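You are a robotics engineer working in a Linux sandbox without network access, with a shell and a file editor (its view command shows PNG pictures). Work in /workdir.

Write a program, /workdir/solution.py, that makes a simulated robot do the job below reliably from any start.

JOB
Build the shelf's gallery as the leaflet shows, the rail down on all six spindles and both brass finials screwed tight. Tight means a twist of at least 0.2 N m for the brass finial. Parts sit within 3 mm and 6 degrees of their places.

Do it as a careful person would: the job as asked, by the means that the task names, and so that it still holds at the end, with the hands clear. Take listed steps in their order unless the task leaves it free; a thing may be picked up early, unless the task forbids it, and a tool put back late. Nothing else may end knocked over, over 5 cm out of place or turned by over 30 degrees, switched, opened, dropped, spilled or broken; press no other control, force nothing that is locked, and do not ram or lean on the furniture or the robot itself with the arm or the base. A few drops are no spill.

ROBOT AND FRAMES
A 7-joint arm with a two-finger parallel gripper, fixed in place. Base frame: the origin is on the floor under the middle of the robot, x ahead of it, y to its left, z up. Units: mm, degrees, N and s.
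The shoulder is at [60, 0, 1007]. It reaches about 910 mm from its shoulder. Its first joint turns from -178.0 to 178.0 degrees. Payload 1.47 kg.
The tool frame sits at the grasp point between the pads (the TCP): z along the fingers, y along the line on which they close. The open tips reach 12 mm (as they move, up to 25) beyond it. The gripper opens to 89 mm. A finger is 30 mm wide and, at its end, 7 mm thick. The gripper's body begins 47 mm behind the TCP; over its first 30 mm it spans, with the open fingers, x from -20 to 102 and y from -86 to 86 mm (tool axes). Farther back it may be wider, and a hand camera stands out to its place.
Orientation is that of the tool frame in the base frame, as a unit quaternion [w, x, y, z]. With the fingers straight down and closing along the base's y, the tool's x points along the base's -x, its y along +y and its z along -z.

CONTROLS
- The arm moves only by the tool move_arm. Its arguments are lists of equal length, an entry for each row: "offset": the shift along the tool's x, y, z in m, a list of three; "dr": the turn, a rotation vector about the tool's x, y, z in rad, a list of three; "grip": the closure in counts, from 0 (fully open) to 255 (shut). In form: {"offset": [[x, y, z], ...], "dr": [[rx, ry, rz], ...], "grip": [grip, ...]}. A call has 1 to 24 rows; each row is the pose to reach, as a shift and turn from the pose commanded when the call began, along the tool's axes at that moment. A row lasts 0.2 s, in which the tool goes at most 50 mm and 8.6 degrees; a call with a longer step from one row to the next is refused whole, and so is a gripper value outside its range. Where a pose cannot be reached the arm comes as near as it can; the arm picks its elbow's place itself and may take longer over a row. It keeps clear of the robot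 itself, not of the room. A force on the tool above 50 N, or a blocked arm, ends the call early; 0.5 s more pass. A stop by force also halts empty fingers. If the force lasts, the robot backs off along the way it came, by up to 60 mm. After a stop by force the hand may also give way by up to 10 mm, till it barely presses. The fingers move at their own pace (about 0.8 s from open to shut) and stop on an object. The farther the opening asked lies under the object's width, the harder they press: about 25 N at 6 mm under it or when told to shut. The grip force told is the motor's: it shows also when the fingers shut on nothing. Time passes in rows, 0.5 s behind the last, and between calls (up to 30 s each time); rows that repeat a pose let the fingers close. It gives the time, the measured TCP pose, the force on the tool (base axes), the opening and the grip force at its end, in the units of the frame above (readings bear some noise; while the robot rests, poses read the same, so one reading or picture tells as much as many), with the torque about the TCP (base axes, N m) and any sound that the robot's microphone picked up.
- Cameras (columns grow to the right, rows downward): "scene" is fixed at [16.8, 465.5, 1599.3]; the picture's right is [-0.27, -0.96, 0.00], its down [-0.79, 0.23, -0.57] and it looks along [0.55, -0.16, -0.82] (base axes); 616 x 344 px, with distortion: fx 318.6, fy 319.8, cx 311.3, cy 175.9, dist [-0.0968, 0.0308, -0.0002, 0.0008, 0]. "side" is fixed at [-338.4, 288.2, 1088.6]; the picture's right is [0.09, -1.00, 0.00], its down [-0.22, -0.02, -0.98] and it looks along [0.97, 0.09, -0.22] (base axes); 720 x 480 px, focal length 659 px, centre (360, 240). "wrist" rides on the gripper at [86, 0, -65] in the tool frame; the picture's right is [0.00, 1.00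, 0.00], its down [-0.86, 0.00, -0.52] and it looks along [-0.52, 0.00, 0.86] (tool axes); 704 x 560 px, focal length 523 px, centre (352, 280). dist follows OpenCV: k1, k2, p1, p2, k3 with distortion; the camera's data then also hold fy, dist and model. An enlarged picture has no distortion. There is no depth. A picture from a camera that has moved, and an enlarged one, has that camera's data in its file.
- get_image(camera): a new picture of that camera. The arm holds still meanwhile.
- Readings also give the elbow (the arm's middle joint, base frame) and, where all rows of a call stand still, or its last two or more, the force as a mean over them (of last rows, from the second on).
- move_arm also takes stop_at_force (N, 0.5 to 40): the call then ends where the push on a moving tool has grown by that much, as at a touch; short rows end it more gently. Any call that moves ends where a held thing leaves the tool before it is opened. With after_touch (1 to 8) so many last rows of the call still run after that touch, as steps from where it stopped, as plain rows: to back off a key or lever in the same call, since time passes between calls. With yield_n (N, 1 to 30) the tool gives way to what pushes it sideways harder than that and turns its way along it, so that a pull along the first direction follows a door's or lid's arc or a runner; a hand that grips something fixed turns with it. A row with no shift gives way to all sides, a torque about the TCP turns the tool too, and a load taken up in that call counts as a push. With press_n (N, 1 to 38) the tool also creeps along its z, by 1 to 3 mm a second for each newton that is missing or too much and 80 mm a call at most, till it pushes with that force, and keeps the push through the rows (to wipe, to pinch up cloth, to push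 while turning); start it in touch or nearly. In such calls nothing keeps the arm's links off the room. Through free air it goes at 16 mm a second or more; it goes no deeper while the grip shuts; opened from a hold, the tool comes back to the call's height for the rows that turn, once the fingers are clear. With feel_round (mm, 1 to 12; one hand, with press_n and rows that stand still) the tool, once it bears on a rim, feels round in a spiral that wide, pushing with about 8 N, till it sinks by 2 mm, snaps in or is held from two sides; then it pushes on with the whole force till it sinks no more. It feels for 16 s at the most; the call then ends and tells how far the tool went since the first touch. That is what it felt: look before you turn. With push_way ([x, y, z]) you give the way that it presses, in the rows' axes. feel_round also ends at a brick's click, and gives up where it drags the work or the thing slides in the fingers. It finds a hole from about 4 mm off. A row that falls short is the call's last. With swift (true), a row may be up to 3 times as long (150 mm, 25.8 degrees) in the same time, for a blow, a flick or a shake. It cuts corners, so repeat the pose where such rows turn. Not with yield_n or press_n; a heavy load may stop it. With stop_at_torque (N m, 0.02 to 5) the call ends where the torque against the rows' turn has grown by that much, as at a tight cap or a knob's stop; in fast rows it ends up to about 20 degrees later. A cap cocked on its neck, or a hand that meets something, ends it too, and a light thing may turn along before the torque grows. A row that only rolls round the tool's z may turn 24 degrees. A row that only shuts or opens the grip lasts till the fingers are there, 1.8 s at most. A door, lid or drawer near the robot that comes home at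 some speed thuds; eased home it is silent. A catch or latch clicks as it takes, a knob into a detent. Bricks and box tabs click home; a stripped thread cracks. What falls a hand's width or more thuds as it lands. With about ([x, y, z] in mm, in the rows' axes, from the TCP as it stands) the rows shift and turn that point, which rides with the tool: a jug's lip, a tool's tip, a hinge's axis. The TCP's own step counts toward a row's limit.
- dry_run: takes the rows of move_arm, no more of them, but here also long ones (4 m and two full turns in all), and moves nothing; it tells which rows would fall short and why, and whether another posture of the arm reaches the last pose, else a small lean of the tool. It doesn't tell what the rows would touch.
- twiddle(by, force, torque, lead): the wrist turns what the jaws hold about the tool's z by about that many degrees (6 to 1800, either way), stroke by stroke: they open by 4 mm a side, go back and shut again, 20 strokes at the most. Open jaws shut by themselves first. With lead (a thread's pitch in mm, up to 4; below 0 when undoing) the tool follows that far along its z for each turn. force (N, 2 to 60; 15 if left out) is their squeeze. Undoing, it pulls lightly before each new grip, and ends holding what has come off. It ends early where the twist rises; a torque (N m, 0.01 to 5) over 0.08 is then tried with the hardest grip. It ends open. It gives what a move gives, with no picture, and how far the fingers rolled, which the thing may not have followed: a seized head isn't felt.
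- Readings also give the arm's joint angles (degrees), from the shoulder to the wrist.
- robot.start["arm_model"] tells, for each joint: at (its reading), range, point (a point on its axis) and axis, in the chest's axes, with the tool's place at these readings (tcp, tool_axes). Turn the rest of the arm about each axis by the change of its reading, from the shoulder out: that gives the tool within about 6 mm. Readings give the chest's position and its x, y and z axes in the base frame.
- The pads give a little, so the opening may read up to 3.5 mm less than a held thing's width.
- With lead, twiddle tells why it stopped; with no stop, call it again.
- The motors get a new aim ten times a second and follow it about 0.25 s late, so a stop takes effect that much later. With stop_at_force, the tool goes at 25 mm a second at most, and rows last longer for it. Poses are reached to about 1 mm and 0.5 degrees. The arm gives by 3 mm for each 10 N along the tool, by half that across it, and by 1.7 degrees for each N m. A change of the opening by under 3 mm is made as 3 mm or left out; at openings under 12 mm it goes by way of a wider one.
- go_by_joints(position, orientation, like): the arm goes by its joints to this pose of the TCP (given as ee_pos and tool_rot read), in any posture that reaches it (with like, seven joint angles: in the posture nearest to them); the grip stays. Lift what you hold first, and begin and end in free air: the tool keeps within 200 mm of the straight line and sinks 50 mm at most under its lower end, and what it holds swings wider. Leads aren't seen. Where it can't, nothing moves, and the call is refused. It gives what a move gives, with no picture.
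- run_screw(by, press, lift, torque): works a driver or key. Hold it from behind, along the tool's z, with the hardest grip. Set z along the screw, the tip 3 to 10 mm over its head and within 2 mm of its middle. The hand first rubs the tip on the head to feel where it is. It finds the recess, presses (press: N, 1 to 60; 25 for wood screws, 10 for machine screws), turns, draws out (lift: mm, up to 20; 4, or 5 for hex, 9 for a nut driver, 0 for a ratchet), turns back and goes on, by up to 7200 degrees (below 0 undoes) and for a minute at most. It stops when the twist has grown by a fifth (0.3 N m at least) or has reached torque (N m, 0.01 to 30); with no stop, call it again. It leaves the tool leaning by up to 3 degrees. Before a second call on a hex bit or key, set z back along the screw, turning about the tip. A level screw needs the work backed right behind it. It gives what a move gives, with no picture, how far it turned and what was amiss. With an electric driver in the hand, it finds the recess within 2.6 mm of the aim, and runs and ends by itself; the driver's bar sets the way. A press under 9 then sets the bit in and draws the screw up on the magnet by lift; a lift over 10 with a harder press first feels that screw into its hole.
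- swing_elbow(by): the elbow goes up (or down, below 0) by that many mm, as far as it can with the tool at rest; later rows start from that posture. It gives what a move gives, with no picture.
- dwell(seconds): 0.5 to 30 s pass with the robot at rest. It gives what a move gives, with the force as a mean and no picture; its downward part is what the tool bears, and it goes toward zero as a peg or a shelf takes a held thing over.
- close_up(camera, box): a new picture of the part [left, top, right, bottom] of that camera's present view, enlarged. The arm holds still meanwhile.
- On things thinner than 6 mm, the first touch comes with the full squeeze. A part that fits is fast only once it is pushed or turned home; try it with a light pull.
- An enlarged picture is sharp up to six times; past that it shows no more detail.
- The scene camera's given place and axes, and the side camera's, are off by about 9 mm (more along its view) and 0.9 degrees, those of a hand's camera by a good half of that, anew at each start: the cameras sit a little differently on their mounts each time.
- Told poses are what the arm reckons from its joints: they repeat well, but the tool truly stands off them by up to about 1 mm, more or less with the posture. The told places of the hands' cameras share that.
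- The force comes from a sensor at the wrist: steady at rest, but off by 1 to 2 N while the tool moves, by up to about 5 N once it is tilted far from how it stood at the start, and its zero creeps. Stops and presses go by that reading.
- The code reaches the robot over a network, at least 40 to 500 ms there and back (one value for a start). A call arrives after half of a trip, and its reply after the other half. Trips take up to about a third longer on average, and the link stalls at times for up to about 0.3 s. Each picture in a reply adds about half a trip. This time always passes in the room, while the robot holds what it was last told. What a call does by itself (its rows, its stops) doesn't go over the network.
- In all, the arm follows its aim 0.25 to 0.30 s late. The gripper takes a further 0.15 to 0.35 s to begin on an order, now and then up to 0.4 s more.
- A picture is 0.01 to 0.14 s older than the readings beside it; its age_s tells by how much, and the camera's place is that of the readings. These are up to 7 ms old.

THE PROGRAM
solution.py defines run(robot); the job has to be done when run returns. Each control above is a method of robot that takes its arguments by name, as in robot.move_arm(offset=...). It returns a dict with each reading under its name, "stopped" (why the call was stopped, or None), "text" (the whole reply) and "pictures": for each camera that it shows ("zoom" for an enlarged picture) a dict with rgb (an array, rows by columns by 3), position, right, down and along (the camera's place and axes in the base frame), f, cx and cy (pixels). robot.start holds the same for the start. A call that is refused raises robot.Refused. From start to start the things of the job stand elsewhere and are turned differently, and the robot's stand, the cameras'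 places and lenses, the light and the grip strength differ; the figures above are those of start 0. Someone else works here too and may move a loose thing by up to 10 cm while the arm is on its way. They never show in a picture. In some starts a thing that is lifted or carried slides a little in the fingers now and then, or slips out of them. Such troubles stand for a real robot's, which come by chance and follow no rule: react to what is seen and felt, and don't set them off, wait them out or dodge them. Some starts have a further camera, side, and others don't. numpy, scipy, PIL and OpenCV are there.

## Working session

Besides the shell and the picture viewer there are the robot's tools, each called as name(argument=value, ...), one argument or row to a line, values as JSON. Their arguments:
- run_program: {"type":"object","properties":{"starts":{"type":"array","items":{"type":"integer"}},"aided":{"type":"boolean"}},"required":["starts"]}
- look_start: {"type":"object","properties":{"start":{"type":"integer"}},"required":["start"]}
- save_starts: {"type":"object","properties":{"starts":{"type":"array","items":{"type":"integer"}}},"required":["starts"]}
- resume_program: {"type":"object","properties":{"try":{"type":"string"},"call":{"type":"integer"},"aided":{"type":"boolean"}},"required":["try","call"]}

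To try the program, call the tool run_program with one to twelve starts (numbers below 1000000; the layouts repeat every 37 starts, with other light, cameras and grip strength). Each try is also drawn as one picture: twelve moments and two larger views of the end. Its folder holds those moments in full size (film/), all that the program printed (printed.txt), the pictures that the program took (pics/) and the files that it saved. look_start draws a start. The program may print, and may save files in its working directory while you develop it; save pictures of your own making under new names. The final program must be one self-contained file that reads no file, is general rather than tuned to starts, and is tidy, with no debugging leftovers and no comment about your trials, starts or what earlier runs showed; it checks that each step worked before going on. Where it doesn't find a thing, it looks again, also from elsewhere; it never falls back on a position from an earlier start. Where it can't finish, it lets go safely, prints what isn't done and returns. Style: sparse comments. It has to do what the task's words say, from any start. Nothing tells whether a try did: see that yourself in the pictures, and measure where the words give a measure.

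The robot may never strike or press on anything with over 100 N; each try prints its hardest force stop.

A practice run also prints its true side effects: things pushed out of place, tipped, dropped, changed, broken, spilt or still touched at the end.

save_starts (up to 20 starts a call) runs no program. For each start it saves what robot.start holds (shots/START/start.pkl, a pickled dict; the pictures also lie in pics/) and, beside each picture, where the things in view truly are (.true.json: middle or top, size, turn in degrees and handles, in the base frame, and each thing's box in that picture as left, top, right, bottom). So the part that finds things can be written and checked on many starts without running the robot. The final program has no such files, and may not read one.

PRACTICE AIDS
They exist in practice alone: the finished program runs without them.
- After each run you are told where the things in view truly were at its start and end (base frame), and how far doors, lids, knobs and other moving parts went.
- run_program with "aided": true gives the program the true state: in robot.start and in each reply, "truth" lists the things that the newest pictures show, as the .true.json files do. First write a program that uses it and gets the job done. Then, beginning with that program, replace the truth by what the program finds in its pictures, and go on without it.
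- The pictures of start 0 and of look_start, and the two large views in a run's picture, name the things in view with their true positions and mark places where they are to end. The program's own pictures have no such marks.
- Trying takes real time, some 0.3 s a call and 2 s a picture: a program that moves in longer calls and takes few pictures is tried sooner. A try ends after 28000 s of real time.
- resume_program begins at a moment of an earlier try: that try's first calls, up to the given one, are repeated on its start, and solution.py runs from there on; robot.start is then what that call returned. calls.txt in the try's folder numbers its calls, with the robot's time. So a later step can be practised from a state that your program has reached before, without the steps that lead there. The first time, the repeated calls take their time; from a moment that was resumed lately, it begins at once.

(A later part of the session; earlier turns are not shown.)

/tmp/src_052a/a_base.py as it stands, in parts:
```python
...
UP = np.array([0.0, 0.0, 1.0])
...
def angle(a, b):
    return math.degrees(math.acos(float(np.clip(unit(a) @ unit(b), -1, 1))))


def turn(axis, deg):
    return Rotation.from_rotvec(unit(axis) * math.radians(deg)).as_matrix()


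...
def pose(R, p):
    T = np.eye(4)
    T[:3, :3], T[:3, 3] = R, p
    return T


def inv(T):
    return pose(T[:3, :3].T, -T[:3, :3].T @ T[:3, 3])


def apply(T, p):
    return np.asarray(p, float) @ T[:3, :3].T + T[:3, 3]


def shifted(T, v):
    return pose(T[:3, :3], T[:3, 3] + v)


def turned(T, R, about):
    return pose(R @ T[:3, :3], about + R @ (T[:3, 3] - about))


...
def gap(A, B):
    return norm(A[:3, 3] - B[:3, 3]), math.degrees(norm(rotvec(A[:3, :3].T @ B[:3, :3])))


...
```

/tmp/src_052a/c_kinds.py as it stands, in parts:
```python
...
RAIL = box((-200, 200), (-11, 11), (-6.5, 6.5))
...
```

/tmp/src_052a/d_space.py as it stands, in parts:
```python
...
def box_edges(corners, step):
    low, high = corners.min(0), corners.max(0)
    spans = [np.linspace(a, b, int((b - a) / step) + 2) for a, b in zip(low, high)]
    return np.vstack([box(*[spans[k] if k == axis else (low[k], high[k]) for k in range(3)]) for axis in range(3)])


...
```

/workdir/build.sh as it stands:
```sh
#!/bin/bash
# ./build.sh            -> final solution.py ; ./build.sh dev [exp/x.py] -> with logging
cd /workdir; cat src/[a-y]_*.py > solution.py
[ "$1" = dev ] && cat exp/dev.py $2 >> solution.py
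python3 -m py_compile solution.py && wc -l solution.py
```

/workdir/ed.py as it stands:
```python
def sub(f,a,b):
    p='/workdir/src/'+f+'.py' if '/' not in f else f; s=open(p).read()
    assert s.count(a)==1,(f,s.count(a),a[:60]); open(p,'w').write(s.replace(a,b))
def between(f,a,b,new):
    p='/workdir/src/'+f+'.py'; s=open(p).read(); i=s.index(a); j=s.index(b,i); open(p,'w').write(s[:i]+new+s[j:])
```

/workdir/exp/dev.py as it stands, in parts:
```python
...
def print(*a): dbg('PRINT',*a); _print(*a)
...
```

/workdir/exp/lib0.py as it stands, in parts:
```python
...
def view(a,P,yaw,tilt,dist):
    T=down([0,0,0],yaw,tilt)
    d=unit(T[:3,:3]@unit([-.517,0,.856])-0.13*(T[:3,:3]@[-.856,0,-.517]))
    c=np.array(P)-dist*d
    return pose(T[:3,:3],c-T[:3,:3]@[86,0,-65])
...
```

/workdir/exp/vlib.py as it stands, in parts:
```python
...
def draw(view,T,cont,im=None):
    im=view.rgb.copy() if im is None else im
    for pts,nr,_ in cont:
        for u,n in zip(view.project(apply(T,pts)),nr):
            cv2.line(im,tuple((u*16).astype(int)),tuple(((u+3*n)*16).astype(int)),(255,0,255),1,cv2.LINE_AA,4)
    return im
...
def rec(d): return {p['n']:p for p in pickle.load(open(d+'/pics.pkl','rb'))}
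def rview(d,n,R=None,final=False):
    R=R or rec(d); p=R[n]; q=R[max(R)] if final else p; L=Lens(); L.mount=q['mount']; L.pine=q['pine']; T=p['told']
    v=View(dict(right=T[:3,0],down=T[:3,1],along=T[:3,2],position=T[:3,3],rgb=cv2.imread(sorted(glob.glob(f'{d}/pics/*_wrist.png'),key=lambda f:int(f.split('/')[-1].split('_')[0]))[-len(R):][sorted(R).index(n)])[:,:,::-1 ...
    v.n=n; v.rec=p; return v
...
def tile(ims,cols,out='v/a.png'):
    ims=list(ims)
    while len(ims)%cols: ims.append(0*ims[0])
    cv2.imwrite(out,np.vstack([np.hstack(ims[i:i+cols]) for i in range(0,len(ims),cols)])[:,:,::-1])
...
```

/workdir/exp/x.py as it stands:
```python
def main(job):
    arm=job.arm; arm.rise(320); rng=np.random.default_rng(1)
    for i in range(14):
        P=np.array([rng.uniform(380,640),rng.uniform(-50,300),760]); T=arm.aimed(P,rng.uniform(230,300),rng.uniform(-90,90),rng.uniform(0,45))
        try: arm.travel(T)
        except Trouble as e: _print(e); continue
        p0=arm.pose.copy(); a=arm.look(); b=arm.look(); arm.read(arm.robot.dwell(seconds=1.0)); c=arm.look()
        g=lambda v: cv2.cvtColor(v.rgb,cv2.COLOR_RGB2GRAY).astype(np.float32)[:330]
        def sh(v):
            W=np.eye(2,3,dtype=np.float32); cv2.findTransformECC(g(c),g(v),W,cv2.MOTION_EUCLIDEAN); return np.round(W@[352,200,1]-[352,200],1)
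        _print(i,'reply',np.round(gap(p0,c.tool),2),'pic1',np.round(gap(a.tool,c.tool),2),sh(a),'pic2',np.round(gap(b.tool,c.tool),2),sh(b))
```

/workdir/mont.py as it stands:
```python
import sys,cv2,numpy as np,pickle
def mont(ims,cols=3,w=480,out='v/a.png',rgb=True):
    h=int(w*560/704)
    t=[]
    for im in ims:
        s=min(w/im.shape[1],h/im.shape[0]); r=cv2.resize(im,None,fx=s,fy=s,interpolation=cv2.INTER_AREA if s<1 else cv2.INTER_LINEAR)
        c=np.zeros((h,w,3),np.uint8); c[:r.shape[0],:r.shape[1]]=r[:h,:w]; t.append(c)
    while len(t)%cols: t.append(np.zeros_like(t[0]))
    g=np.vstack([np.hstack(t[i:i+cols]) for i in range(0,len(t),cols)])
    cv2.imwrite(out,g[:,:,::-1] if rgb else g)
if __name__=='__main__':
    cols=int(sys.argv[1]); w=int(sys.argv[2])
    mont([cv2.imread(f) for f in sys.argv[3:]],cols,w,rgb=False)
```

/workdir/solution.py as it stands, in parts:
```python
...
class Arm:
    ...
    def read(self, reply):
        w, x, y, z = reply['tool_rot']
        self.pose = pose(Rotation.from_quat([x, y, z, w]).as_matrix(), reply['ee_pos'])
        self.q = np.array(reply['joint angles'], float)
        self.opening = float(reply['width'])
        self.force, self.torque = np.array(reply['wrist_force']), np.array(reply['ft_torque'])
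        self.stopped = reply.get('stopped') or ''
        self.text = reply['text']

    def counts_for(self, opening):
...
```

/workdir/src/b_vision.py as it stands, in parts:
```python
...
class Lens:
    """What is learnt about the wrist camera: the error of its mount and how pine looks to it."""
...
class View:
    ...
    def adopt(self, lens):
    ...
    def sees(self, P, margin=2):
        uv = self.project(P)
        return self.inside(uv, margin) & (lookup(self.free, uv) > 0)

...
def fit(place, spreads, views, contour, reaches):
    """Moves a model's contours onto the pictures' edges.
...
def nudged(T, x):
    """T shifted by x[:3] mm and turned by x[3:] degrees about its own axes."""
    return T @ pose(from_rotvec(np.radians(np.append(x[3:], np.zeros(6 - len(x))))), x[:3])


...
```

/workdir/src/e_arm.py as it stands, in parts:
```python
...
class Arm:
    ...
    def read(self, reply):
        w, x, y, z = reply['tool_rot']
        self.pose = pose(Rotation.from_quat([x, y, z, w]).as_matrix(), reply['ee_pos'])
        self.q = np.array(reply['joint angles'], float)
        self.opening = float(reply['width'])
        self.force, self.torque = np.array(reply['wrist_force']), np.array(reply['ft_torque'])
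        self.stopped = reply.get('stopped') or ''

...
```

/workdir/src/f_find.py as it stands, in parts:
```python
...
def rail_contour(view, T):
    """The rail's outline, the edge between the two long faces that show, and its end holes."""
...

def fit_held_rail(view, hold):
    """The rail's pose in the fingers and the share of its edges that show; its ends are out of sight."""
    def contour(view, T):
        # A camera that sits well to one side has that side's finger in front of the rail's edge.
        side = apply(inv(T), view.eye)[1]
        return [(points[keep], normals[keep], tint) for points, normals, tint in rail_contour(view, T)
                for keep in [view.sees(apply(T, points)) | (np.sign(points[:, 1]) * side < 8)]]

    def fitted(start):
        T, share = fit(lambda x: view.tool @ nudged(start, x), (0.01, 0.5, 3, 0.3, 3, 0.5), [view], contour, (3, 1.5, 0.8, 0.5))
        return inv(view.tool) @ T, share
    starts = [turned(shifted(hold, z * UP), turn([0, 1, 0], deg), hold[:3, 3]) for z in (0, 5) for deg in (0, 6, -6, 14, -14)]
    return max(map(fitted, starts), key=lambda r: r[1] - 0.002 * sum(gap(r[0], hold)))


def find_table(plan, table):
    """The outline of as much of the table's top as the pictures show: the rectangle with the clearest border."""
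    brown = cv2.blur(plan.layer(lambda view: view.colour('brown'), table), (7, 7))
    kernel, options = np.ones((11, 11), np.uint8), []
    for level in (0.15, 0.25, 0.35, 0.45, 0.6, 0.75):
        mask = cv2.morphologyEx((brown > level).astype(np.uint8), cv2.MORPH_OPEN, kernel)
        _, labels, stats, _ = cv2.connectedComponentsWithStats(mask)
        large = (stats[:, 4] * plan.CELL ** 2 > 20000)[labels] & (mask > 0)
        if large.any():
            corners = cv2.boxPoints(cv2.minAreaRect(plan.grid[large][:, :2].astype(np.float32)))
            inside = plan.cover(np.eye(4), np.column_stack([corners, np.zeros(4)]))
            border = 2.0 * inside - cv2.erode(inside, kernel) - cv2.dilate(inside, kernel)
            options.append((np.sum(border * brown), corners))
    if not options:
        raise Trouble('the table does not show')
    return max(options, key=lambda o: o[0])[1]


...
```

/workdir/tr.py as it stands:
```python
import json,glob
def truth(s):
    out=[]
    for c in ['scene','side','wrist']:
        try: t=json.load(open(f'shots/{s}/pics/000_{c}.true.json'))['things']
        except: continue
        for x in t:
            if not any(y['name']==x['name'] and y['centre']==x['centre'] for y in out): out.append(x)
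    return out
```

```bash
cd /workdir && cp /tmp/src_052a/* src/ && PYTHONPATH=. python3 - <<'E'
from ed import *
sub('e_arm','''        self.text = reply['text']
''','')
E
./build.sh; W=600 ./lg 051_start160 | grep -v "^#\|track_shelf\|audit\|fit_rail\|^route\|hover fit" | sed 's/take_stock None table [0-9.]* //; s/boards . leaflet True//' | cut -c1-190 | sed -n '1,210p'
```

```text
2215 solution.py
< calibrate (T[-0.3 -1.4 -1.5] z[-0.01 -0.01  1.  ] T[504.  297.9 762.2] z[0. 0. 1.] 0.17)  
< rail T[376.9 150.2 752.5] z[ 0.7   0.71 -0.01]  parts post@[590.7  50.4 769.7]/0 green spindle@[703.2 -17.4 787.9]/0 green spindle@[246.2 438.4 788.2]/0 post@[215.6 614.9 751.3]/90 finial@
> handle_rail
< inspect_rail None T[377.4 150.2 751. ] z[-0.7  -0.72 -0.  ] 33s
< rail_grasp (inf None)  
< rail_grasp (191.36 G(psi-180 lean0 x0 z22 open22.000000000103682 w13))  
> lay_rail list38
< measure_hold True rail hold [-0.07 -0.4  21.9 ] pitch 5.8 
< land 15.37  9s
> survey
< rail T[385.7 196.7 769.8] z[ 0.7   0.71 -0.01]  parts green spindle@[246.4 438.4 788.6]/0 green spindle@[702.9 -16.9 788.6]/1 post@[590.7  50.8 769.5]/1 post@[215.6 614.9 751.4]/89 finial@
> handle_rail
< inspect_rail None T[386.1 196.7 767.9] z[-0.7  -0.71  0.  ] 30s
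< rail_grasp (inf None)  
< rail_grasp (168.64 G(psi-180 lean0 x0 z22 open27.000000000103682 w13))  
> lay_rail list40
< measure_hold True rail hold [-0.21 -0.96 22.63] pitch 5.8 
< land 10.95  8s
> survey
< rail T[386.2 198.7 768.6] z[ 0.67  0.74 -0.  ]  parts green spindle@[703.3 -17.2 787.9]/0 green spindle@[245.9 438.5 787.9]/0 post@[590.8  50.6 768.7]/0 post@[215.5 615.  751.4]/90 finial@
> handle_rail
< inspect_rail None T[386.7 198.9 768. ] z[-0.67 -0.74 -0.  ] 31s
< rail_grasp (inf None)  
< rail_grasp (174.70 G(psi-180 lean0 x0 z22 open27.000000000103682 w13))  
> lay_rail list36
< measure_hold True rail hold [ 0.34 -0.63 22.33] pitch 5.8 
< land 12.90  10s
> survey
< rail T[387.1 199.8 768.5] z[0.69 0.72 0.01]  parts green spindle@[246.2 438.6 788.2]/0 green spindle@[703.2 -17.1 788.4]/1 post@[590.7  50.8 769.9]/1 post@[215.5 614.9 751.2]/90 finial@[35
> handle_rail
< inspect_rail None T[387.6 199.8 768. ] z[-0.69 -0.72  0.  ] 32s
< rail_grasp (inf None)  
< rail_grasp (169.75 G(psi-180 lean0 x0 z22 open27.000000000103682 w13))  
> lay_rail list36
< measure_hold True rail hold [-0.06 -2.01 22.25] pitch 13.6 
< land 15.18  8s
> survey
< rail T[383.5 195.7 767. ] z[ 0.83  0.55 -0.02]  parts finial@[851.9  44.6 752. ]/75 white spindle@[197.  487.9 789.1]/0 green spindle@[703.2 -17.3 788. ]/0 post@[590.7  50.5 769. ]/0 green
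> handle_rail
< inspect_rail None T[384.1 195.7 765.3] z[-0.83 -0.55  0.03] 27s
< rail_grasp (inf None)  
< rail_grasp (184.85 G(psi-180 lean4 x0 z22 open27.000000000103682 w13))  
> lay_rail list36
< measure_hold True rail hold [ 0.1  -0.7  22.16] pitch 6.0 
< land 14.66  8s
> survey
< rail T[386.4 198.3 769.4] z[0.69 0.72 0.  ]  parts white spindle@[216.1 252.3 787.4]/10 green spindle@[703.2 -17.2 787.7]/0 green spindle@[245.9 438.6 787.8]/0 post@[590.8  50.7 769. ]/0 p
> handle_rail
< inspect_rail None T[386.9 198.3 767.9] z[-0.69 -0.72 -0.  ] 26s
< rail_grasp (inf None)  
< rail_grasp (171.50 G(psi-180 lean0 x0 z22 open27.000000000103682 w13))  
> lay_rail list36
< measure_hold True rail hold [ 0.32 -1.72 22.06] pitch 6.0 
< land 13.21  8s
> survey
< rail T[387.5 199.7 768.6] z[ 0.67  0.74 -0.  ]  parts white spindle@[216.1 252.3 787.4]/10 green spindle@[246.5 438.3 788. ]/0 green spindle@[703.1 -17.2 788.3]/1 post@[590.8  50.8 769.3]/
> handle_rail
< inspect_rail None T[387.7 200.1 768. ] z[-0.67 -0.74 -0.  ] 25s
< rail_grasp (inf None)  
< rail_grasp (174.37 G(psi-180 lean0 x0 z22 open27.000000000103682 w13))  
> lay_rail list36
! land the arm was stopped: the held thing left the tool; the commanded pose is now the measured one
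! lay_rail the arm was stopped: the held thing left the tool; the commanded pose is now the measured one
! handle_rail the arm was stopped: the held thing left the tool; the commanded pose is now the measured one
PRINT looking again: the arm was stopped: the held thing left the tool; the commanded pose is now the measured one
> put_away
> survey
< rail T[356.6 168.7 747.7] z[0.02 0.02 1.  ]  parts white spindle@[216.1 252.3 787.4]/10 green spindle@[703.3 -17.4 787.5]/0 green spindle@[246.3 438.4 788.4]/0 post@[590.7  50.6 769.2]/1 p
> handle_rail
< inspect_rail None T[357.2 169.1 746.6] z[-0. -0. -1.] 28s
< rail_grasp (inf None)  
< rail_grasp (474.78 G(psi-180 lean12 x0 z26 open38.22209919674731 w24))  4s
> lay_rail list148
< measure_hold False rail hold [ 0.2   0.6  27.84] pitch 0.2 
< land 0.08  11s
> survey
< rail T[396.7 206.8 768.2] z[ 0.65  0.76 -0.01]  parts white spindle@[216.1 252.3 787.4]/10 green spindle@[246.1 438.6 788.1]/0 green spindle@[703.3 -17.4 787.5]/1 post@[590.8  50.6 769.1]/
> handle_rail
< inspect_rail None T[397.1 207.3 767.9] z[-0.65 -0.76 -0.  ] 27s
< rail_grasp (inf None)  
< rail_grasp (201.04 G(psi-180 lean0 x0 z22 open27.000000000103682 w13))  
> lay_rail list36
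< measure_hold True rail hold [ 0.42 -0.49 22.49] pitch 5.9 
< land 15.58  8s
> survey
< rail T[385.6 198.1 768.8] z[ 0.68  0.74 -0.01]  parts white spindle@[216.1 252.3 787.4]/10 finial@[852.3  44.6 750.7]/76 white spindle@[196.8 487.9 789.1]/1 green spindle@[703.2 -17.1 788.
> handle_rail
< inspect_rail None T[386.  198.2 768. ] z[-0.68 -0.74  0.  ] 27s
< rail_grasp (inf None)  
< rail_grasp (205.41 G(psi-180 lean0 x-55 z22 open27.000000000103682 w13))  
> lay_rail list36
< measure_hold True rail hold [-54.94  -1.94  27.54] pitch 5.8 
< land 10.33  7s
> survey
< rail T[391.2 203.  768.3] z[0.67 0.74 0.  ]  parts white spindle@[216.1 252.3 787.4]/10 green spindle@[703.2 -17.4 787.6]/0 green spindle@[246.1 438.6 788.1]/0 post@[590.6  50.8 768.8]/0 p
> handle_rail
< inspect_rail None T[392.  203.  767.9] z[-0.67 -0.74 -0.  ] 26s
< rail_grasp (inf None)  
< rail_grasp (208.10 G(psi-180 lean0 x0 z22 open27.000000000103682 w13))  
> lay_rail list36
< measure_hold True rail hold [ 0.33 -0.71 22.4 ] pitch 5.9 
< land 14.20  8s
> survey
< rail T[389.3 201.2 768.4] z[ 0.69  0.73 -0.  ]  parts white spindle@[216.1 252.3 787.4]/10 green spindle@[246.1 438.6 788.2]/0 green spindle@[702.9 -17.  788.6]/1 post@[590.6  50.7 769.2]/
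> handle_rail
< inspect_rail None T[389.9 201.4 767.9] z[-0.69 -0.73 -0.  ] 25s
< rail_grasp (inf None)  
< rail_grasp (202.00 G(psi-180 lean0 x-55 z22 open27.000000000103682 w13))  
> lay_rail list36
< measure_hold True rail hold [-55.19  -2.36  22.75] pitch 6.0 
< land 14.61  7s
> survey
< rail T[387.8 200.2 769. ] z[ 0.68  0.74 -0.  ]  parts white spindle@[216.1 252.3 787.4]/10 green spindle@[703.2 -17.2 787.7]/0 green spindle@[246.2 438.5 788.1]/0 post@[590.7  50.8 769. ]/
> handle_rail
< inspect_rail None T[388.3 200.4 768. ] z[-0.68 -0.74  0.  ] 25s
< rail_grasp (inf None)  
< rail_grasp (208.33 G(psi-180 lean0 x0 z22 open27.000000000103682 w13))  
> lay_rail list36
< measure_hold True rail hold [-0.11 -0.95 22.48] pitch 5.9 
< land 15.25  8s
> survey
< rail T[386.7 199.  767.9] z[0.69 0.73 0.01]  parts white spindle@[216.1 252.3 787.4]/10 green spindle@[246.2 438.5 788.3]/0 green spindle@[703.2 -17.1 787.7]/1 post@[590.5  50.4 769.2]/1 p
> handle_rail
< inspect_rail None T[387.3 199.3 768.1] z[-0.69 -0.73 -0.01] 25s
< rail_grasp (inf None)  
< rail_grasp (202.34 G(psi-180 lean0 x-55 z22 open27.000000000103682 w13))  
> lay_rail list36
< measure_hold False rail hold [-54.37  -1.9   22.79] pitch 5.8 
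< land 12.42  6s
> survey
< rail T[385.5 198.5 768.9] z[ 0.69  0.72 -0.01]  parts white spindle@[216.1 252.3 787.4]/10 finial@[852.3  44.9 751.3]/75 white spindle@[197.1 487.8 788.9]/0 green spindle@[703.4 -17.2 787.
> handle_rail
< inspect_rail None T[386.3 198.7 768.1] z[-0.69 -0.72  0.01] 24s
< rail_grasp (inf None)  
< rail_grasp (197.67 G(psi-180 lean1 x-55 z22 open27.000000000103682 w13))  
> lay_rail list38
< measure_hold True rail hold [-54.24  -1.88  27.23] pitch 5.8 
< land 9.66  6s
> survey
< rail T[388.9 202.3 768.8] z[0.69 0.73 0.  ]  parts white spindle@[216.1 252.3 787.4]/10 green spindle@[703.2 -17.3 788.4]/0 green spindle@[246.4 438.7 788.2]/0 post@[590.8  50.8 769.2]/0 p
> handle_rail
< inspect_rail None T[389.6 201.8 767.9] z[-0.69 -0.73 -0.  ] 23s
< rail_grasp (inf None)  
< rail_grasp (203.36 G(psi-180 lean0 x-55 z22 open27.000000000103682 w13))  
> lay_rail list36
< measure_hold True rail hold [-55.07  -2.12  21.79] pitch 5.9 
< land 15.23  6s
> survey
< rail T[387.6 199.1 768. ] z[ 0.67  0.74 -0.  ]  parts white spindle@[216.1 252.3 787.4]/10 green spindle@[246.2 438.5 788.8]/0 green spindle@[703.1 -17.3 787.9]/1 post@[590.6  51.  769.3]/
> handle_rail
< inspect_rail None T[388.1 199.3 768. ] z[-0.67 -0.74 -0.  ] 24s
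< rail_grasp (inf None)  
< rail_grasp (209.33 G(psi-180 lean0 x0 z22 open27.000000000103682 w13))  
> lay_rail list36
< measure_hold True rail hold [-0.11 -0.61 22.4 ] pitch 5.9 
< land 14.47  7s
> survey
< rail T[358.5 174.2 747.6] z[0.02 0.02 1.  ]  parts white spindle@[216.1 252.3 787.4]/10 green spindle@[703.2 -17.3 788.2]/0 green spindle@[246.1 438.4 788.2]/0 post@[590.7  50.4 769.1]/0 p
> handle_rail
< inspect_rail None T[359.2 174.3 746.6] z[-0.01 -0.01 -1.  ] 26s
< rail_grasp (inf None)  
< rail_grasp (472.73 G(psi-180 lean12 x0 z26 open38.22209919674731 w24))  
> lay_rail list146
< measure_hold True rail hold [-0.21  0.01 30.47] pitch -3.5 
< land -0.99  10s
> survey
< rail T[384.  191.  764.2] z[0.01 0.02 1.  ]  parts white spindle@[216.1 252.3 787.4]/10 green spindle@[246.3 438.5 788.6]/0 green spindle@[703.1 -17.2 787.7]/1 post@[590.5  50.4 768.6]/1 p
> handle_rail
< inspect_rail None T[384.6 191.2 763.6] z[-0.01 -0.01 -1.  ] 26s
< rail_grasp (inf None)  
< rail_grasp (468.89 G(psi-180 lean1 x55 z18 open36.00000000004084 w22))  29s
! handle_rail it slipped out of the fingers
PRINT looking again: it slipped out of the fingers
> put_away
> survey
< rail T[384.7 191.2 764.4] z[0. 0. 1.]  parts white spindle@[216.1 252.3 787.4]/10 finial@[852.4  45.1 751.6]/74 post@[590.7  50.5 769. ]/0 green spindle@[246.  438.4 788.2]/1 green spindle
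> handle_rail
< inspect_rail None T[385.4 191.5 763.6] z[ 0.  0. -1.] 25s
< rail_grasp (inf None)  
< rail_grasp (434.55 G(psi-180 lean17 x0 z24 open38.83953679256172 w25))  17s
> lay_rail list160
< measure_hold False rail hold [ 0.09  0.37 24.09] pitch -0.4 
< land -1.74  10s
> survey
< rail T[391.7 202.2 768.5] z[0.63 0.77 0.  ]  parts white spindle@[216.1 252.3 787.4]/10 green spindle@[703.1 -17.2 787.9]/0 post@[590.7  50.6 769.4]/0 green spindle@[246.2 438.6 788.2]/0 p
> handle_rail
< inspect_rail None T[392.5 202.1 768. ] z[-0.63 -0.77  0.  ] 24s
< rail_grasp (inf None)  
< rail_grasp (207.13 G(psi-180 lean0 x0 z22 open27.000000000103682 w13))  
> lay_rail list40
< measure_hold True rail hold [ 0.61 -1.08 22.6 ] pitch 5.8 
< land 12.68  9s
> survey
< rail T[355.2 165.9 751.1] z[ 0.67  0.74 -0.01]  parts white spindle@[216.1 252.3 787.4]/10 green spindle@[246.2 438.6 789.2]/0 green spindle@[703.1 -17.1 789.1]/1 post@[590.6  50.8 769.3]/
> handle_rail
< inspect_rail None T[355.9 166.3 750.9] z[0.67 0.74 0.  ] 26s
< rail_grasp (inf None)  
< rail_grasp (248.66 G(psi0 lean0 x0 z28 open27.000000000034568 w13))  
> lay_rail list38
! measure_hold it does not show in the fingers
! land it does not show in the fingers
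! lay_rail it does not show in the fingers
! handle_rail it does not show in the fingers
PRINT looking again: it does not show in the fingers
> put_away
< land 0.33  5s
> survey
< rail T[537.  329.6 769. ] z[0.01 0.01 1.  ]  parts white spindle@[216.1 252.3 787.4]/10 green spindle@[703.3 -17.1 787.7]/0 green spindle@[245.9 438.9 787.4]/0 post@[590.8  50.6 768.9]/0 p
> handle_rail
< inspect_rail None T[537.5 330.1 768.4] z[-0.01 -0.01  1.  ] 27s
```

```bash
cd /workdir && cat src/h_plan.py && W=200 ./lg 051_start160 | sed -n '1,48p' | cut -c1-170 | grep -v take_stock
```

```text
HOVER = 55
# Where a part's middle lies on the pads (across them, and back from the tips), and the cost of that.
PADS = [(0, 9, 0), (0, 6, 8), (6, 7, 6), (-6, 7, 6), (9, 5, 16), (-9, 5, 16), (11, 3.5, 30), (-11, 3.5, 30)]
PITCHES = [0] + [sign * deg for deg in (12, 22, 30, 36, 42, 48, 54, 60, 66, 76, 90, 105, 120, 143, 165) for sign in (1, -1)]
SLIGHT_PITCHES = [deg for deg in PITCHES if abs(deg) < 70]
HEADINGS = [turn(UP, deg) for deg in range(0, 360, 15)]


def cheapest(options, rest, slack=8):
    """The best of (cost, option) pairs, where rest(option) gives the rest of the cost and a result."""
    best, least = None, math.inf
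    for cost, option in sorted(options, key=lambda o: o[0]):
        if cost + slack >= least:
            break
        more, result = rest(option)
        if cost + more < least:
            best, least = result, cost + more
    return least, best


def way_up(tool):
    """The steepest direction in the plane of the pads."""
    return unit(UP - (UP @ tool[:3, 1]) * tool[:3, 1])


def holding(kind, pitch, x=0, depth=9):
    """The pose in the tool of a turned part whose head leans toward the camera by pitch."""
    axis = turn([0, 1, 0], -pitch) @ -UP
    return pose(frame(axis, np.array([0.0, 1, 0])), [x, 0, tip_reach(2 * kind.radius) - depth])


def openings(width):
    return [min(width + spare, Arm.FULL) for spare in (14, 9, 6)]


def resting(kind, tilt, spot):
    return pose(turn([0, 1, 0], tilt), spot + kind.resting_height(abs(tilt)) * UP)


class Grasp:
    """The tool's pose on a thing, the opening to come with, the thing's pose in the tool, its width there and the opening to ask."""

    def __init__(self, tool, opening, hold, width, shut=0):
        self.tool, self.opening, self.hold, self.width, self.shut = tool, opening, hold, width, shut


class Planner:
    """Chooses how to take things and set them down so that the hand stays clear and within reach."""

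    def __init__(self, scene):
        self.scene, self.arm, self.space = scene, scene.arm, scene.space
        self.failed = []

    def mistrust(self, tool):
        """The cost of poses like those that have failed."""
        return sum(35 * (norm(flat(T[:3, 3] - tool[:3, 3])) < 35 and abs(T[:3, 1] @ tool[:3, 1]) > 0.9) for T in self.failed)

    def passage(self, tool, openings, skip=(), rise=HOVER):
        """The cost of coming down to a pose, and the best of the openings for it."""
        poses = [shifted(tool, d * way_up(tool)) for d in np.linspace(0, rise, int(rise / 14) + 1)]
        clear, best = 0.8, None
        for opening in openings:
            least = math.inf
            for T in poses:
                least = min(least, self.space.hand_clearance(T, opening, skip))
                if least < clear:
                    break
            else:
                clear, best = least + 0.3, opening
            if least < -6 or clear > 4:
                break
        q = best and self.arm.posture(tool)[0]
        if q is None or self.space.arm_clearance(self.arm.model.frames(q)[0]) < 0:
            return math.inf, None
        return 10 * max(0, 3 - clear) + max(0, 7 - clear) + self.arm.reachable([poses[-1], tool]), best

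    def lean_cost(self, tool):
        """A first guess at how awkward a pose is; endless if it is plainly impossible."""
        lean = angle(tool[:3, 2], -UP)
        wrist = norm(apply(tool, [0, 0, -247]) - self.arm.model.shoulder)
        if lean > 80 or wrist > 700:
            return math.inf
        swing = angle(flat(tool[:3, 0]), flat(tool[:3, 3] - self.arm.model.shoulder))
        return 0.3 * lean + 0.05 * swing + 0.3 * max(0, wrist - 630) + 0.6 * abs(90 - angle(tool[:3, 1], UP))

    def setting(self, hold, targets, width, skip=(), rise=HOVER, free=True):
        """The cost and the best pose for a held thing; targets are (cost, pose), and may be free to turn about the vertical."""
        options = []
        for cost, target in targets:
            if self.arm.lowest(target @ inv(hold), width + 7) > self.space.table:
                outward = unit(flat(target[:3, 3] - self.arm.model.shoulder))
                for R in HEADINGS if free else HEADINGS[:1]:
                    T = turned(target, R, target[:3, 3])
                    # A lying part is easiest to stand up with its head toward the robot.
                    awry = 30 * free * (T[:3, 2] @ outward + norm(T[:2, 2]))
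                    tool = T @ inv(hold)
                    options.append((cost + awry + self.lean_cost(tool) + self.mistrust(tool), T))
        return cheapest([o for o in options if o[0] < math.inf],
                        lambda T: (self.passage(T @ inv(hold), [width + 7], skip, rise)[0], T))

    def grasp(self, part, targets, pitches, rise=HOVER, skews=(0,), pads=PADS):
        """The cost and the best grasp of a turned part for bringing it to one of the targets."""
        kind, standing = part.kind, abs(part.axis[2]) > 0.94
        girth, length = 2 * kind.radius, np.ptp(kind.whole[0]) + 1
        # With its head toward the camera, a part's lean in the fingers is hard to measure.
        holds = [(cost + 0.35 * min(abs(pitch), 66) + 10 * (30 < pitch < 66), holding(kind, pitch, x, depth))
                 for pitch in pitches for x, depth, cost in pads]
        leans = range(0, 180, 15) if standing else (0, 8, -8, 16, -16, 24, -24)
        options = []
        for axis in [part.axis] if standing or not kind.reversible else [part.axis, -part.axis]:
            level = frame(axis, across(axis) if standing else np.cross(UP, axis))
            for roll, skew in [(deg + half, skew) for skew in skews for deg in ((0,) if skew else leans) for half in (0, 180)]:
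                T = pose(level @ turn(UP, roll), part.centre)
                askew = turned(T, turn(UP, skew), part.centre)
                for i, (cost, hold) in enumerate(holds):
                    # Taken end to end, the fingers stay wide and their tips reach less far.
                    tool = nudged(askew @ inv(hold), [0, 0, (skew == 90) * (tip_reach(girth) - tip_reach(length))])
                    if tool[2, 2] < -0.3:
                        options.append((cost + 40 * bool(skew) + self.lean_cost(tool) + self.mistrust(tool), (tool, T, (i, skew))))
        settings = {}

        def rest(option):
            tool, T, key = option
            width, shut = length if key[1] else girth, (length - 8) * (key[1] == 90)
            if settings.get(key) == math.inf or self.arm.lowest(tool, shut or girth) < self.space.table + 0.8:
                return math.inf, None
            if key[1] and self.space.hand_clearance(tool, shut or girth, [part]) < 0.5:
                return math.inf, None
            cost, opening = self.passage(tool, openings(width))
            if cost < math.inf and key not in settings:
                settings[key] = self.setting(inv(tool) @ T, targets, width, [part], rise)[0]
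            return cost + settings.get(key, 0), Grasp(tool, opening, inv(tool) @ T, width, shut)

        return cheapest([o for o in options if o[0] < math.inf], rest, 20)

    def rail_grasp(self, targets, rough=False):
        """The cost and the best grasp of the rail for bringing it to one of the targets; a rough one may be far out, shallow or askew."""
        options = []
        offsets = (0, 25, -25, 55, -55) + (95, -95, 135, -135, 175, -175) * rough
        grips = np.vstack([box((0, 90, 180, 270), [0], (0, 180)), box((0, 180), (12, -12, 17, -17, 23, -23, 30, -30), (0, 180))])
        for roll, skew, half in grips[rough | (grips[:, 1] == 0)]:
            R = turn([1, 0, 0], roll + skew)
            _, y, z = (RAIL @ R.T).T
            width, top = np.ptp(y), z[np.abs(y) > y.max() - 0.1].max()
            for x, depth, _ in box(offsets, (14, 11, 8) + (6, 4.5, 3.5) * rough, [0]):
                hold = pose(turn([0, 1, 0], 180) @ turn(UP, half) @ R, [x, 0, tip_reach(width) - depth + top])
                tool = self.scene.rail @ inv(hold)
                if tool[2, 2] < -0.55:
                    cost = (300 + 7 * abs(x)) / depth + 200 * (abs(x) > 55) + 40 * bool(skew)
                    options.append((cost + self.lean_cost(tool) + self.mistrust(tool), (tool, hold, width)))

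        def rest(option):
            tool, hold, width = option
            cost, opening = self.passage(tool, openings(width))
            if cost < math.inf:
                cost += self.setting(hold, targets, width, ['rail'], free=False)[0]
            return cost, Grasp(tool, opening, hold, width)

        return cheapest([o for o in options if o[0] < math.inf], rest)

    def either_end(self, targets, rail):
        """The rail's targets both ways round, with the cost of turning it that far."""
        return [(cost + 0.6 * angle(T[:3, 0], rail[:3, 0]), T) for cost, target in targets for T in (target, slid(target, [0, 0, 0, 180]))]

    def beds(self, rail):
        """Where to set down a rail that lies badly: best so far over that it falls a quarter turn toward right side up."""
        scene = self.scene
        bars = [(abs(x) / 2, slid(T, [x, 0, BARS[0][:, 2].max(), 0])) for corners, T in scene.boards if corners is RAIL_BOARD for x in (0, 60, -60)]
        options, as_it_lies = [], 400 if rail[2, 3] < self.space.table + 20 else 900
        for sign in (1, -1):
            for cost, T in bars + [(25, slid(scene.shelf, [0, 55, 0, 0]))]:
                options += [(cost + more, T, sign * roll) for more, roll in ((0, 0), (60, 42), (90, 50), (as_it_lies, 90), (as_it_lies, 180))]
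            # From upside down, the lower finger needs room: between the bars, or beyond the shelf's edge.
            options += [(cost + 10 * (roll - 100), slid(T, [0, -8 * sign, 0, 0]), sign * roll) for cost, T in bars for roll in (110, 114, 117)]
            for x, y, deg in box((0, 80, -80), (SHELF[:, 1].min() + 22, SHELF[:, 1].max() - 22), (90, 70, 110, 50, 130)):
                options += [(15 * (roll - 100), slid(scene.shelf, [x, y, 0, deg]), sign * roll) for roll in (120, 123)]
        targets = []
        for cost, level, roll in options:
            if abs(roll) <= 90 * math.ceil((angle(rail[:3, 2], UP) - 20) / 90):
                R = turn([1, 0, 0], roll)
                T = pose(R, -(RAIL @ R.T)[:, 2].min() * UP)
                room = apply(T, box_edges(RAIL, 8)) * [1.02, 2.2, 1] + 3 * UP
                if self.space.load_clearance(apply(level, room), ['rail']) > 2:
                    targets.append((cost, level @ T))
        return self.either_end(targets, rail)

    def spots(self, near, skip=(), on_shelf=True, count=5):
        """Free places to set down a small part, each with a cost; the best lie well away from the table's edge."""
        scene, shoulder = self.scene, flat(self.arm.model.shoulder)
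        middle = bearing(scene.shelf[:3, 3] - shoulder)
        places = [shoulder + r * heading(middle + d) + self.space.table * UP for r in range(420, 691, 30) for d in range(-54, 55, 3)]
        places = [P for P in places if within(scene.top, P) > 50]
        if on_shelf:
            places += list(apply(scene.shelf, box(range(-160, 161, 40), [60], [0])))
        rated = []
        for P in places:
            solids = self.space.near(P, 130, skip)
            low = min([s.distance(P[None] + 5 * UP)[0] for s in solids if s.points[:, 2].max() > P[2] + 2], default=130)
            high = min([s.distance(P[None] + 40 * UP)[0] for s in solids if s.points[:, 2].max() > P[2] + 30], default=130)
            if low > 28:
                reach = 0.1 * abs(norm(flat(P) - shoulder) - 520) + 0.08 * norm(P - near) + 0.5 * (P[2] - self.space.table)
                brink = 0.5 * max(0, 180 - within(scene.top, P))
                rated.append((0.3 * max(0, 110 - high) + 0.4 * max(0, 55 - low) + reach + brink, P))
        chosen = []
        for cost, P in sorted(rated, key=lambda r: r[0]):
            if len(chosen) < count and all(norm(P - Q) > 70 for _, Q in chosen):
                chosen.append((cost, P))
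        return [(cost - chosen[0][0], P) for cost, P in chosen]


class RodSearch:
    """How likely it is that the rail fits the rods at each shift and turn from where the pictures put it."""
    CATCH = 1.4

    def __init__(self):
        spans = np.arange(-7, 7.1, 0.5), np.arange(-5, 5.1, 0.5), [0], np.arange(-1, 1.01, 0.1)
        self.moves = np.stack(np.meshgrid(*spans, indexing='ij'), -1).reshape(len(spans[0]), len(spans[1]), -1, 4)
        self.ends = self.moves[..., None, :2] + np.radians(self.moves[..., None, 3:]) * SLOTS[::7, 1::-1]
        self.odds = (1 + np.sum((self.moves / [3, 3, 1, 0.5]) ** 2, -1)) ** -3

    def guess(self):
        return self.moves.reshape(-1, 4)[np.argmax(gaussian_filter(self.odds, 1.4, mode='constant'))]

    def learn(self, rail, missed):
        """Takes in a pose in which the rail did not go down, and which of its ends were felt to miss."""
        off = np.linalg.norm(self.ends - (apply(rail, SLOTS[::7]) - SLOTS[::7])[:, :2], axis=-1)
        passing = 0.05 + 0.9 * ramp(-off, -self.CATCH - 0.5, -self.CATCH + 0.5)
        self.odds = self.odds * (np.where(missed, 1 - passing, passing).prod(-1) if any(missed) else 1 - passing.prod(-1))
< calibrate (T[-0.3 -1.4 -1.5] z[-0.01 -0.01  1.  ] T[504.  297.9 762.2] z[0. 0. 1.] 0.17)  
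< fit_rail (T[376.9 150.2 752.5] z[ 0.7   0.71 -0.01] 0.98)  12s
> handle_rail
< fit_rail (T[377.4 150.2 751. ] z[0.7  0.72 0.  ] 0.90)  9s
< inspect_rail None T[377.4 150.2 751. ] z[-0.7  -0.72 -0.  ] 33s
< rail_grasp (inf None)  
< rail_grasp (191.36 G(psi-180 lean0 x0 z22 open22.000000000103682 w13))  
#42 2  p [441.   23.2 914.5] F [ 0.2  0.1 -0.1] w 22.4 
hover fit share 1.00 d [-0.   -1.4  -0.42] r [ 0.08  0.01 -0.14] [45]
#46 1  p [377.5 150.1 828.1] F [0.1 0.  0.3] w 22.4 
#47 16 {'sf': 4.0} p [378.  150.9 774.2] F [0.  0.3 0.1] w 22.4 
#48 2  p [378.  150.8 774.3] F [0.1 0.  0. ] w 12.8 
#49 8  p [377.2 150.2 830. ] F [ 0.1  0.  -0.6] w 12.8 
> lay_rail list38
route [54, 85, 84, 45] turn 61
< measure_hold True rail hold [-0.07 -0.4  21.9 ] pitch 5.8 
#55 1  p [409.8 219.4 812.2] F [0.5 0.2 1.1] w 12.8 
#56 14 {'sf': 2.5} p [410.  218.5 799.2] F [0.3 0.2 1.2] w 13.1 stopped in row 5: TOUCH
< land 15.37  9s
#57 2  p [410.1 218.6 799.3] F [0.3 0.4 1.4] w 16.0 
#58 3  p [414.5 223.4 805.2] F [ 0.2 -0.1  1.5] w 16.0 
#59 8 {'sf': 6} p [420.7 232.5 804.8] F [0.2 0.2 1.6] w 16.0 
#60 2  p [420.6 232.4 804.8] F [0.2 0.1 1.6] w 20.0 
#61 4  p [445.6 264.7 840.9] F [0.4 0.4 1.2] w 20.0 
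> survey
#74 dwell  {'seconds': 0.5} p [ 344.2  523.3 1084.6] F [ 0.1  0.  -1.7] w 20.0 
< track_shelf 0.85 share 0.85 d [ 4.92 -0.59  0.06] r [0.   0.   0.03] [64, 66, 68] 3s
< audit None seated [] railed False capped set() 
< fit_rail (T[385.7 196.7 769.8] z[ 0.7   0.71 -0.01] 0.96)  8s
> handle_rail
< fit_rail (T[386.1 196.7 767.9] z[ 0.7   0.71 -0.  ] 0.90)  7s
< inspect_rail None T[386.1 196.7 767.9] z[-0.7  -0.71  0.  ] 30s
< rail_grasp (inf None)  
< rail_grasp (168.64 G(psi-180 lean0 x0 z22 open27.000000000103682 w13))  
#92 2  p [253.6 264.8 932.8] F [ 0.3  0.  -0.1] w 27.2 
hover fit share 1.00 d [-0.   -1.34 -0.33] r [ 0.06  0.03 -0.16] [95]
#96 1  p [386.1 196.9 845.5] F [0.  0.1 0.1] w 27.2 
#97 16 {'sf': 4.0} p [386.5 196.9 791.7] F [ 0.1  0.  -0.1] w 27.2 
#98 2  p [386.5 196.9 791.9] F [0.3 0.  0. ] w 13.1 
#99 8  p [386.8 196.5 846.9] F [ 0.   0.2 -0.6] w 12.8 
> lay_rail list40
route [72, 72, 54, 48] turn 56
< measure_hold True rail hold [-0.21 -0.96 22.63] pitch 5.8 
#104 1  p [409.7 219.6 814.5] F [0.2 0.2 1. ] w 12.8 
#105 14 {'sf': 2.5} p [409.9 219.6 797.5] F [0.2 0.3 1.5] w 13.1 stopped in row 6: TOUCH
< land 10.95  8s
```

```bash
cd /workdir && cat > /tmp/a.py <<'E'
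exec(open('exp/vlib.py').read())
d='runs/051_start160'; R=rec(d); ns=[n for n in sorted(R) if R[n]['hold'] is not None and R[n]['kind'] is None]
print(ns)
ims=[]
for n in ns[:2]+ns[-1:]:
    v=rview(d,n,R); hold=R[n]['hold']; print(n,hold[:3].round(2).tolist())
    def contour(view, T):
        side = apply(inv(T), view.eye)[1]
        return [(points[keep], normals[keep], tint) for points, normals, tint in rail_contour(view, T)
                for keep in [view.sees(apply(T, points)) | (np.sign(points[:, 1]) * side < 8)]]
    for z in (0,5):
      for deg in (0,6,-6,14,-14):
        start=turned(shifted(hold, z * UP), turn([0, 1, 0], deg), hold[:3, 3])
        T, share = fit(lambda x: v.tool @ nudged(start, x), (0.01, 0.5, 3, 0.3, 3, 0.5), [v], contour, (3, 1.5, 0.8, 0.5))
        print('  ',z,deg,round(share,2),np.round(gap(inv(v.tool)@T,hold),1),end='')
    print()
    h,s=fit_held_rail(v,hold)
    ims+=[draw(v,v.tool@hold,contour(v,v.tool@hold)),draw(v,v.tool@h,contour(v,v.tool@h))]
tile([cv2.resize(i,(469,373),interpolation=cv2.INTER_AREA) for i in ims[::2]+ims[1::2]],3)
E
python3 /tmp/a.py; grep -c "> lay_rail" runs/0[2-5]*/log.txt | grep -v ":0" | tr '\n' ' '
```

```text
[53, 102, 151, 199, 247, 295, 384, 431, 478, 526, 575, 624, 671, 717, 764, 812, 861, 950, 997, 1047, 1293]
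53 [[-1.0, -0.0, 0.0, -0.07], [0.0, 0.0, 1.0, 0.5], [-0.0, 1.0, -0.0, 21.9]]
   0 0 1.0 [0.5 0.2]   0 6 0.72 [0.5 6.1]   0 -6 0.58 [0.5 6. ]   0 14 0.54 [ 0.5 13.9]   0 -14 0.52 [ 0.5 14. ]   5 0 1.0 [4.  0.8]   5 6 0.65 [5.2 5.8]   5 -6 0.57 [4.9 6.1]   5 14 0.72 [ 5.1 13.8]   5 -14 0.53 [ 5. 14.]
102 [[-1.0, -0.0, -0.0, -0.21], [-0.0, 0.0, 1.0, 0.13], [-0.0, 1.0, -0.0, 22.63]]
   0 0 0.98 [0.1 0.2]   0 6 0.75 [0.2 6. ]   0 -6 0.51 [0.1 6. ]   0 14 0.52 [ 0.8 14.1]   0 -14 0.52 [ 0. 14.]   5 0 0.46 [4.4 0.7]   5 6 0.6 [5.2 5.7]   5 -6 0.62 [4.9 6.1]   5 14 0.69 [ 5.9 13. ]   5 -14 0.52 [ 5. 14.]
1293 [[-1.0, -0.0, -0.0, 0.14], [-0.0, 1.0, -0.0, 0.01], [0.0, -0.0, -1.0, 21.08]]
   0 0 0.9 [0.4 0.2]   0 6 0.9 [0.5 0.2]   0 -6 0.92 [0.3 0.4]   0 14 0.9 [0.6 0.1]   0 -14 0.92 [0.2 0.5]   5 0 0.9 [0.5 0.2]   5 6 0.9 [0.5 0.1]   5 -6 0.92 [0.4 0.3]   5 14 0.9 [0.6 0.1]   5 -14 0.92 [0.3 0.4]
runs/021_start0/log.txt:1 runs/021_start12/log.txt:1 runs/021_start29/log.txt:20 runs/021_start36/log.txt:21 runs/021_start4/log.txt:1 runs/022_start29/log.txt:1 runs/022_start36/log.txt:10 runs/023_start12/log.txt:1 runs/023_start29/log.txt:2 runs/023_start36/log.txt:2 runs/024_start0/log.txt:1 runs/025_start12/log.txt:2 runs/025_start29/log.txt:3 runs/029_start41/log.txt:1 runs/029_start47/log.txt:1 runs/034_start130/log.txt:1 runs/035_start148/log.txt:1 runs/035_start152/log.txt:1 runs/035_start31/log.txt:1 runs/035_start36/log.txt:5 runs/035_start49/log.txt:1 runs/035_start66/log.txt:2 runs/041_start29/log.txt:6 runs/041_start36/log.txt:3 runs/041_start49/log.txt:1 runs/041_start54/log.txt:3 runs/041_start56/log.txt:1 runs/041_start73/log.txt:2 runs/041_start86/log.txt:1 runs/042_start29/log.txt:2 runs/042_start36/log.txt:2 runs/042_start66/log.txt:2 runs/042_start73/log.txt:2 runs/043_start54/log.txt:2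 runs/044_start54/log.txt:1 runs/045_start68/log.txt:1 runs/046_start29/log.txt:4 runs/046_start74/log.txt:1 runs/046_start78/log.txt:1 runs/047_start73/log.txt:2 runs/047_start84/log.txt:1 runs/050_start93/log.txt:1 runs/051_start160/log.txt:21 
```

View /workdir/v/a.png

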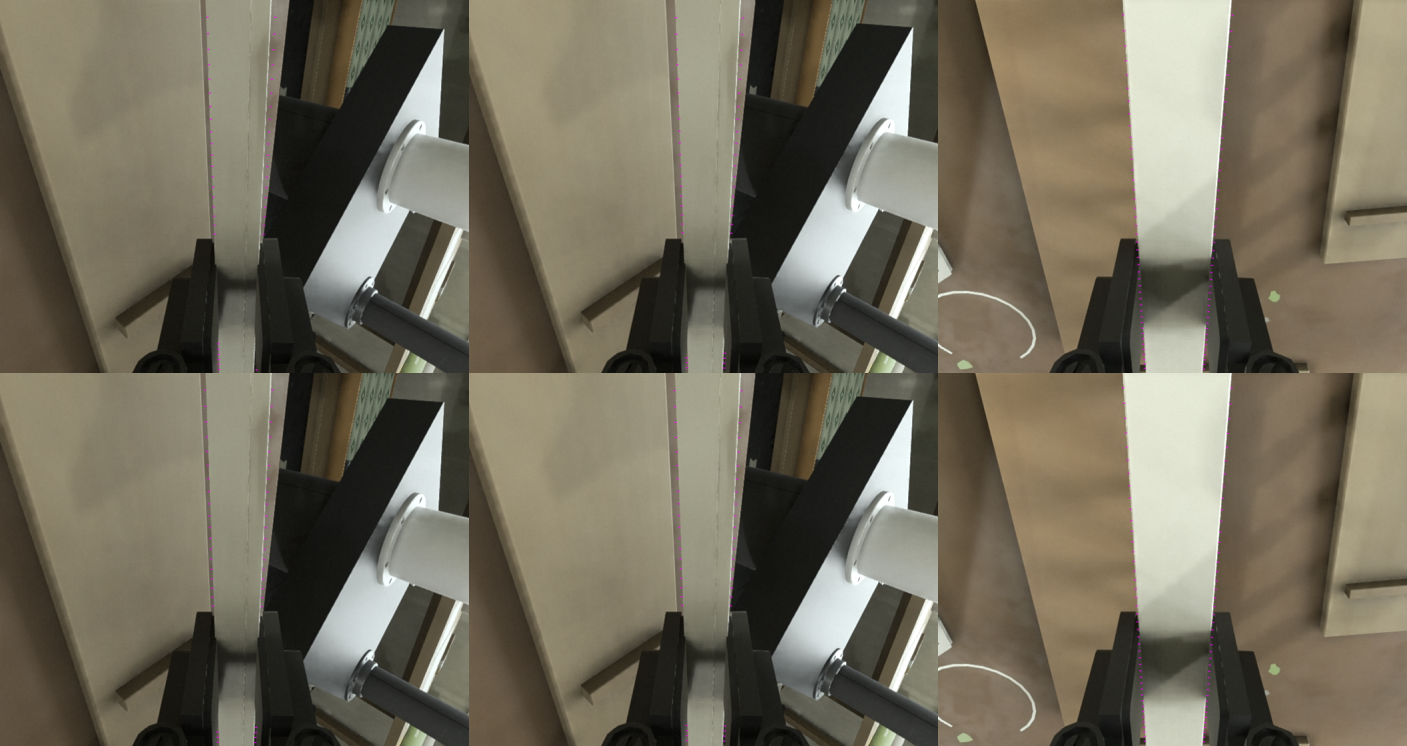

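```bash
cd /workdir && cat > /tmp/a.py <<'E'
exec(open('exp/vlib.py').read())
for d in sys.argv[1:]:
    R=rec(d); ns=[n for n in sorted(R) if R[n]['hold'] is not None and R[n]['kind'] is None]; out=[]
    for n in ns[:12]+ns[12:][-3:]:
        v=rview(d,n,R); hold=R[n]['hold']
        L=Lens(); L.mount=R[n]['mount']; L.pine=R[n]['pine']; v.hand=v.hand+[apply(hold,box_edges(RAIL,15))]; v.adopt(L)
        h,s=fit_held_rail(v,hold); out.append('%s%.2f/%.1f/%.1f/%.1f'%('s' if abs(hold[1,2])>.7 else '',s,h[1,3]-hold[1,3],h[2,3]-hold[2,3],90-angle(h[:3,0],UP)))
    print(d[5:],*out)
E
D="runs/051_start160 runs/046_start29 runs/047_start73 runs/050_start93 runs/051_start138 runs/051_start159 runs/050_start96 runs/047_start84"
python3 /tmp/a.py $D; PYTHONPATH=. python3 - <<'E'
from ed import *
s=open('src/f_find.py').read()
a=s.index('def fit_held_rail'); b=s.index('def find_table')
s=s[:a]+'''def fit_held_rail(view, hold):
    """The rail's pose in the fingers and the share of its edges that show; its ends are out of sight."""
    grip, rail = pose(np.eye(3), hold[:3, 3]), pose(hold[:3, :3], np.zeros(3))
    side = apply(inv(view.tool @ grip), view.eye)[1]

    def contour(view, T):
        # A camera that sits well to one side has that side's finger in front of the rail's edge.
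        return [(points[keep], normals[keep], tint) for points, normals, tint in rail_contour(view, T)
                for keep in [view.sees(apply(T, points)) | (np.sign(points @ hold[1, :3]) * side < 8)]]

    def fitted(start):
        T, share = fit(lambda x: view.tool @ nudged(start, x) @ rail, (0.01, 0.5, 3, 0.3, 3, 0.5), [view], contour, (3, 1.5, 0.8, 0.5))
        return inv(view.tool) @ T, share

    starts = [nudged(grip, [0, 0, z, 0, deg]) for z in (0, 5) for deg in (0, 6, -6, 14, -14)]
    return max(map(fitted, starts), key=lambda r: r[1] - 0.002 * sum(gap(r[0], hold)))


'''+s[b:]
open('src/f_find.py','w').write(s)
E
echo; python3 /tmp/a.py $D
```

```text
051_start160 s1.00/-0.9/0.0/5.8 s1.00/-1.1/0.0/5.8 s1.00/-0.8/0.0/5.8 s1.00/-1.8/0.2/13.6 s1.00/-0.8/0.0/6.0 s0.70/-1.7/-0.0/6.0 0.83/0.5/1.8/0.2 s1.00/-1.1/0.0/5.9 s1.00/-1.6/5.0/5.8 s1.00/-0.9/0.0/5.9 s1.00/-2.3/0.0/6.0 s1.00/-1.2/0.0/5.9 s1.00/-1.2/0.0/5.8 s0.24/0.4/0.0/14.0 0.92/0.0/0.3/-0.2
046_start29 0.92/0.5/-0.1/0.1 0.85/-0.1/-0.0/0.2 0.82/0.3/4.3/4.7 s0.69/1.3/4.9/13.7 0.89/0.4/1.2/0.0
047_start73 0.90/-0.4/0.4/-0.0 0.41/-0.4/4.1/11.6 0.84/-0.6/0.4/0.5
050_start93 0.85/-0.1/0.3/-0.0 0.83/-0.3/-0.0/0.1
051_start138 0.88/0.2/0.9/-0.5 0.88/0.0/0.0/-1.3 0.88/0.0/-0.4/-1.5
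051_start159 0.88/-0.7/0.1/0.2
050_start96 0.82/0.4/2.7/-0.2 0.82/-0.0/0.1/-0.3 0.82/0.0/-0.1/-0.2
047_start84 0.81/0.5/6.2/10.0 0.88/-0.4/0.2/-0.0

051_start160 s0.81/-0.5/0.6/-0.5 s0.84/-0.1/0.2/-0.6 s0.82/-0.1/0.4/-0.4 s0.82/0.2/-0.2/-1.1 s0.81/-0.1/0.7/-0.3 s0.84/0.0/-0.3/-0.9 0.88/0.5/2.1/-0.4 s0.84/-0.6/0.5/-0.3 s0.82/0.4/-0.4/-0.8 s0.81/-0.1/0.3/-0.2 s0.83/0.1/-0.8/-0.6 s0.80/-0.3/2.8/-1.1 s0.84/-0.1/0.2/-0.6 s0.91/0.2/1.6/1.0 0.92/0.0/0.3/-0.2
046_start29 0.92/0.5/-0.1/0.1 0.86/-0.1/-0.1/0.0 0.61/-0.0/1.8/-0.2 s0.85/0.3/0.4/-0.1 0.89/0.4/1.2/0.1
047_start73 0.94/-0.4/0.6/0.2 0.43/-0.5/3.4/0.5 0.85/-0.6/0.8/-0.1
050_start93 0.85/-0.1/0.3/-0.1 0.84/-0.2/0.3/-0.3
051_start138 0.88/0.2/0.7/-0.4 0.89/-0.0/-0.2/-1.0 0.90/-0.0/-0.2/-1.8
051_start159 0.87/-0.7/0.3/0.1
050_start96 0.82/0.4/2.6/-0.2 0.84/0.0/-0.6/0.7 0.82/0.0/-0.1/-0.2
047_start84 0.60/0.6/5.6/0.6 0.90/-0.4/0.3/-0.1
```

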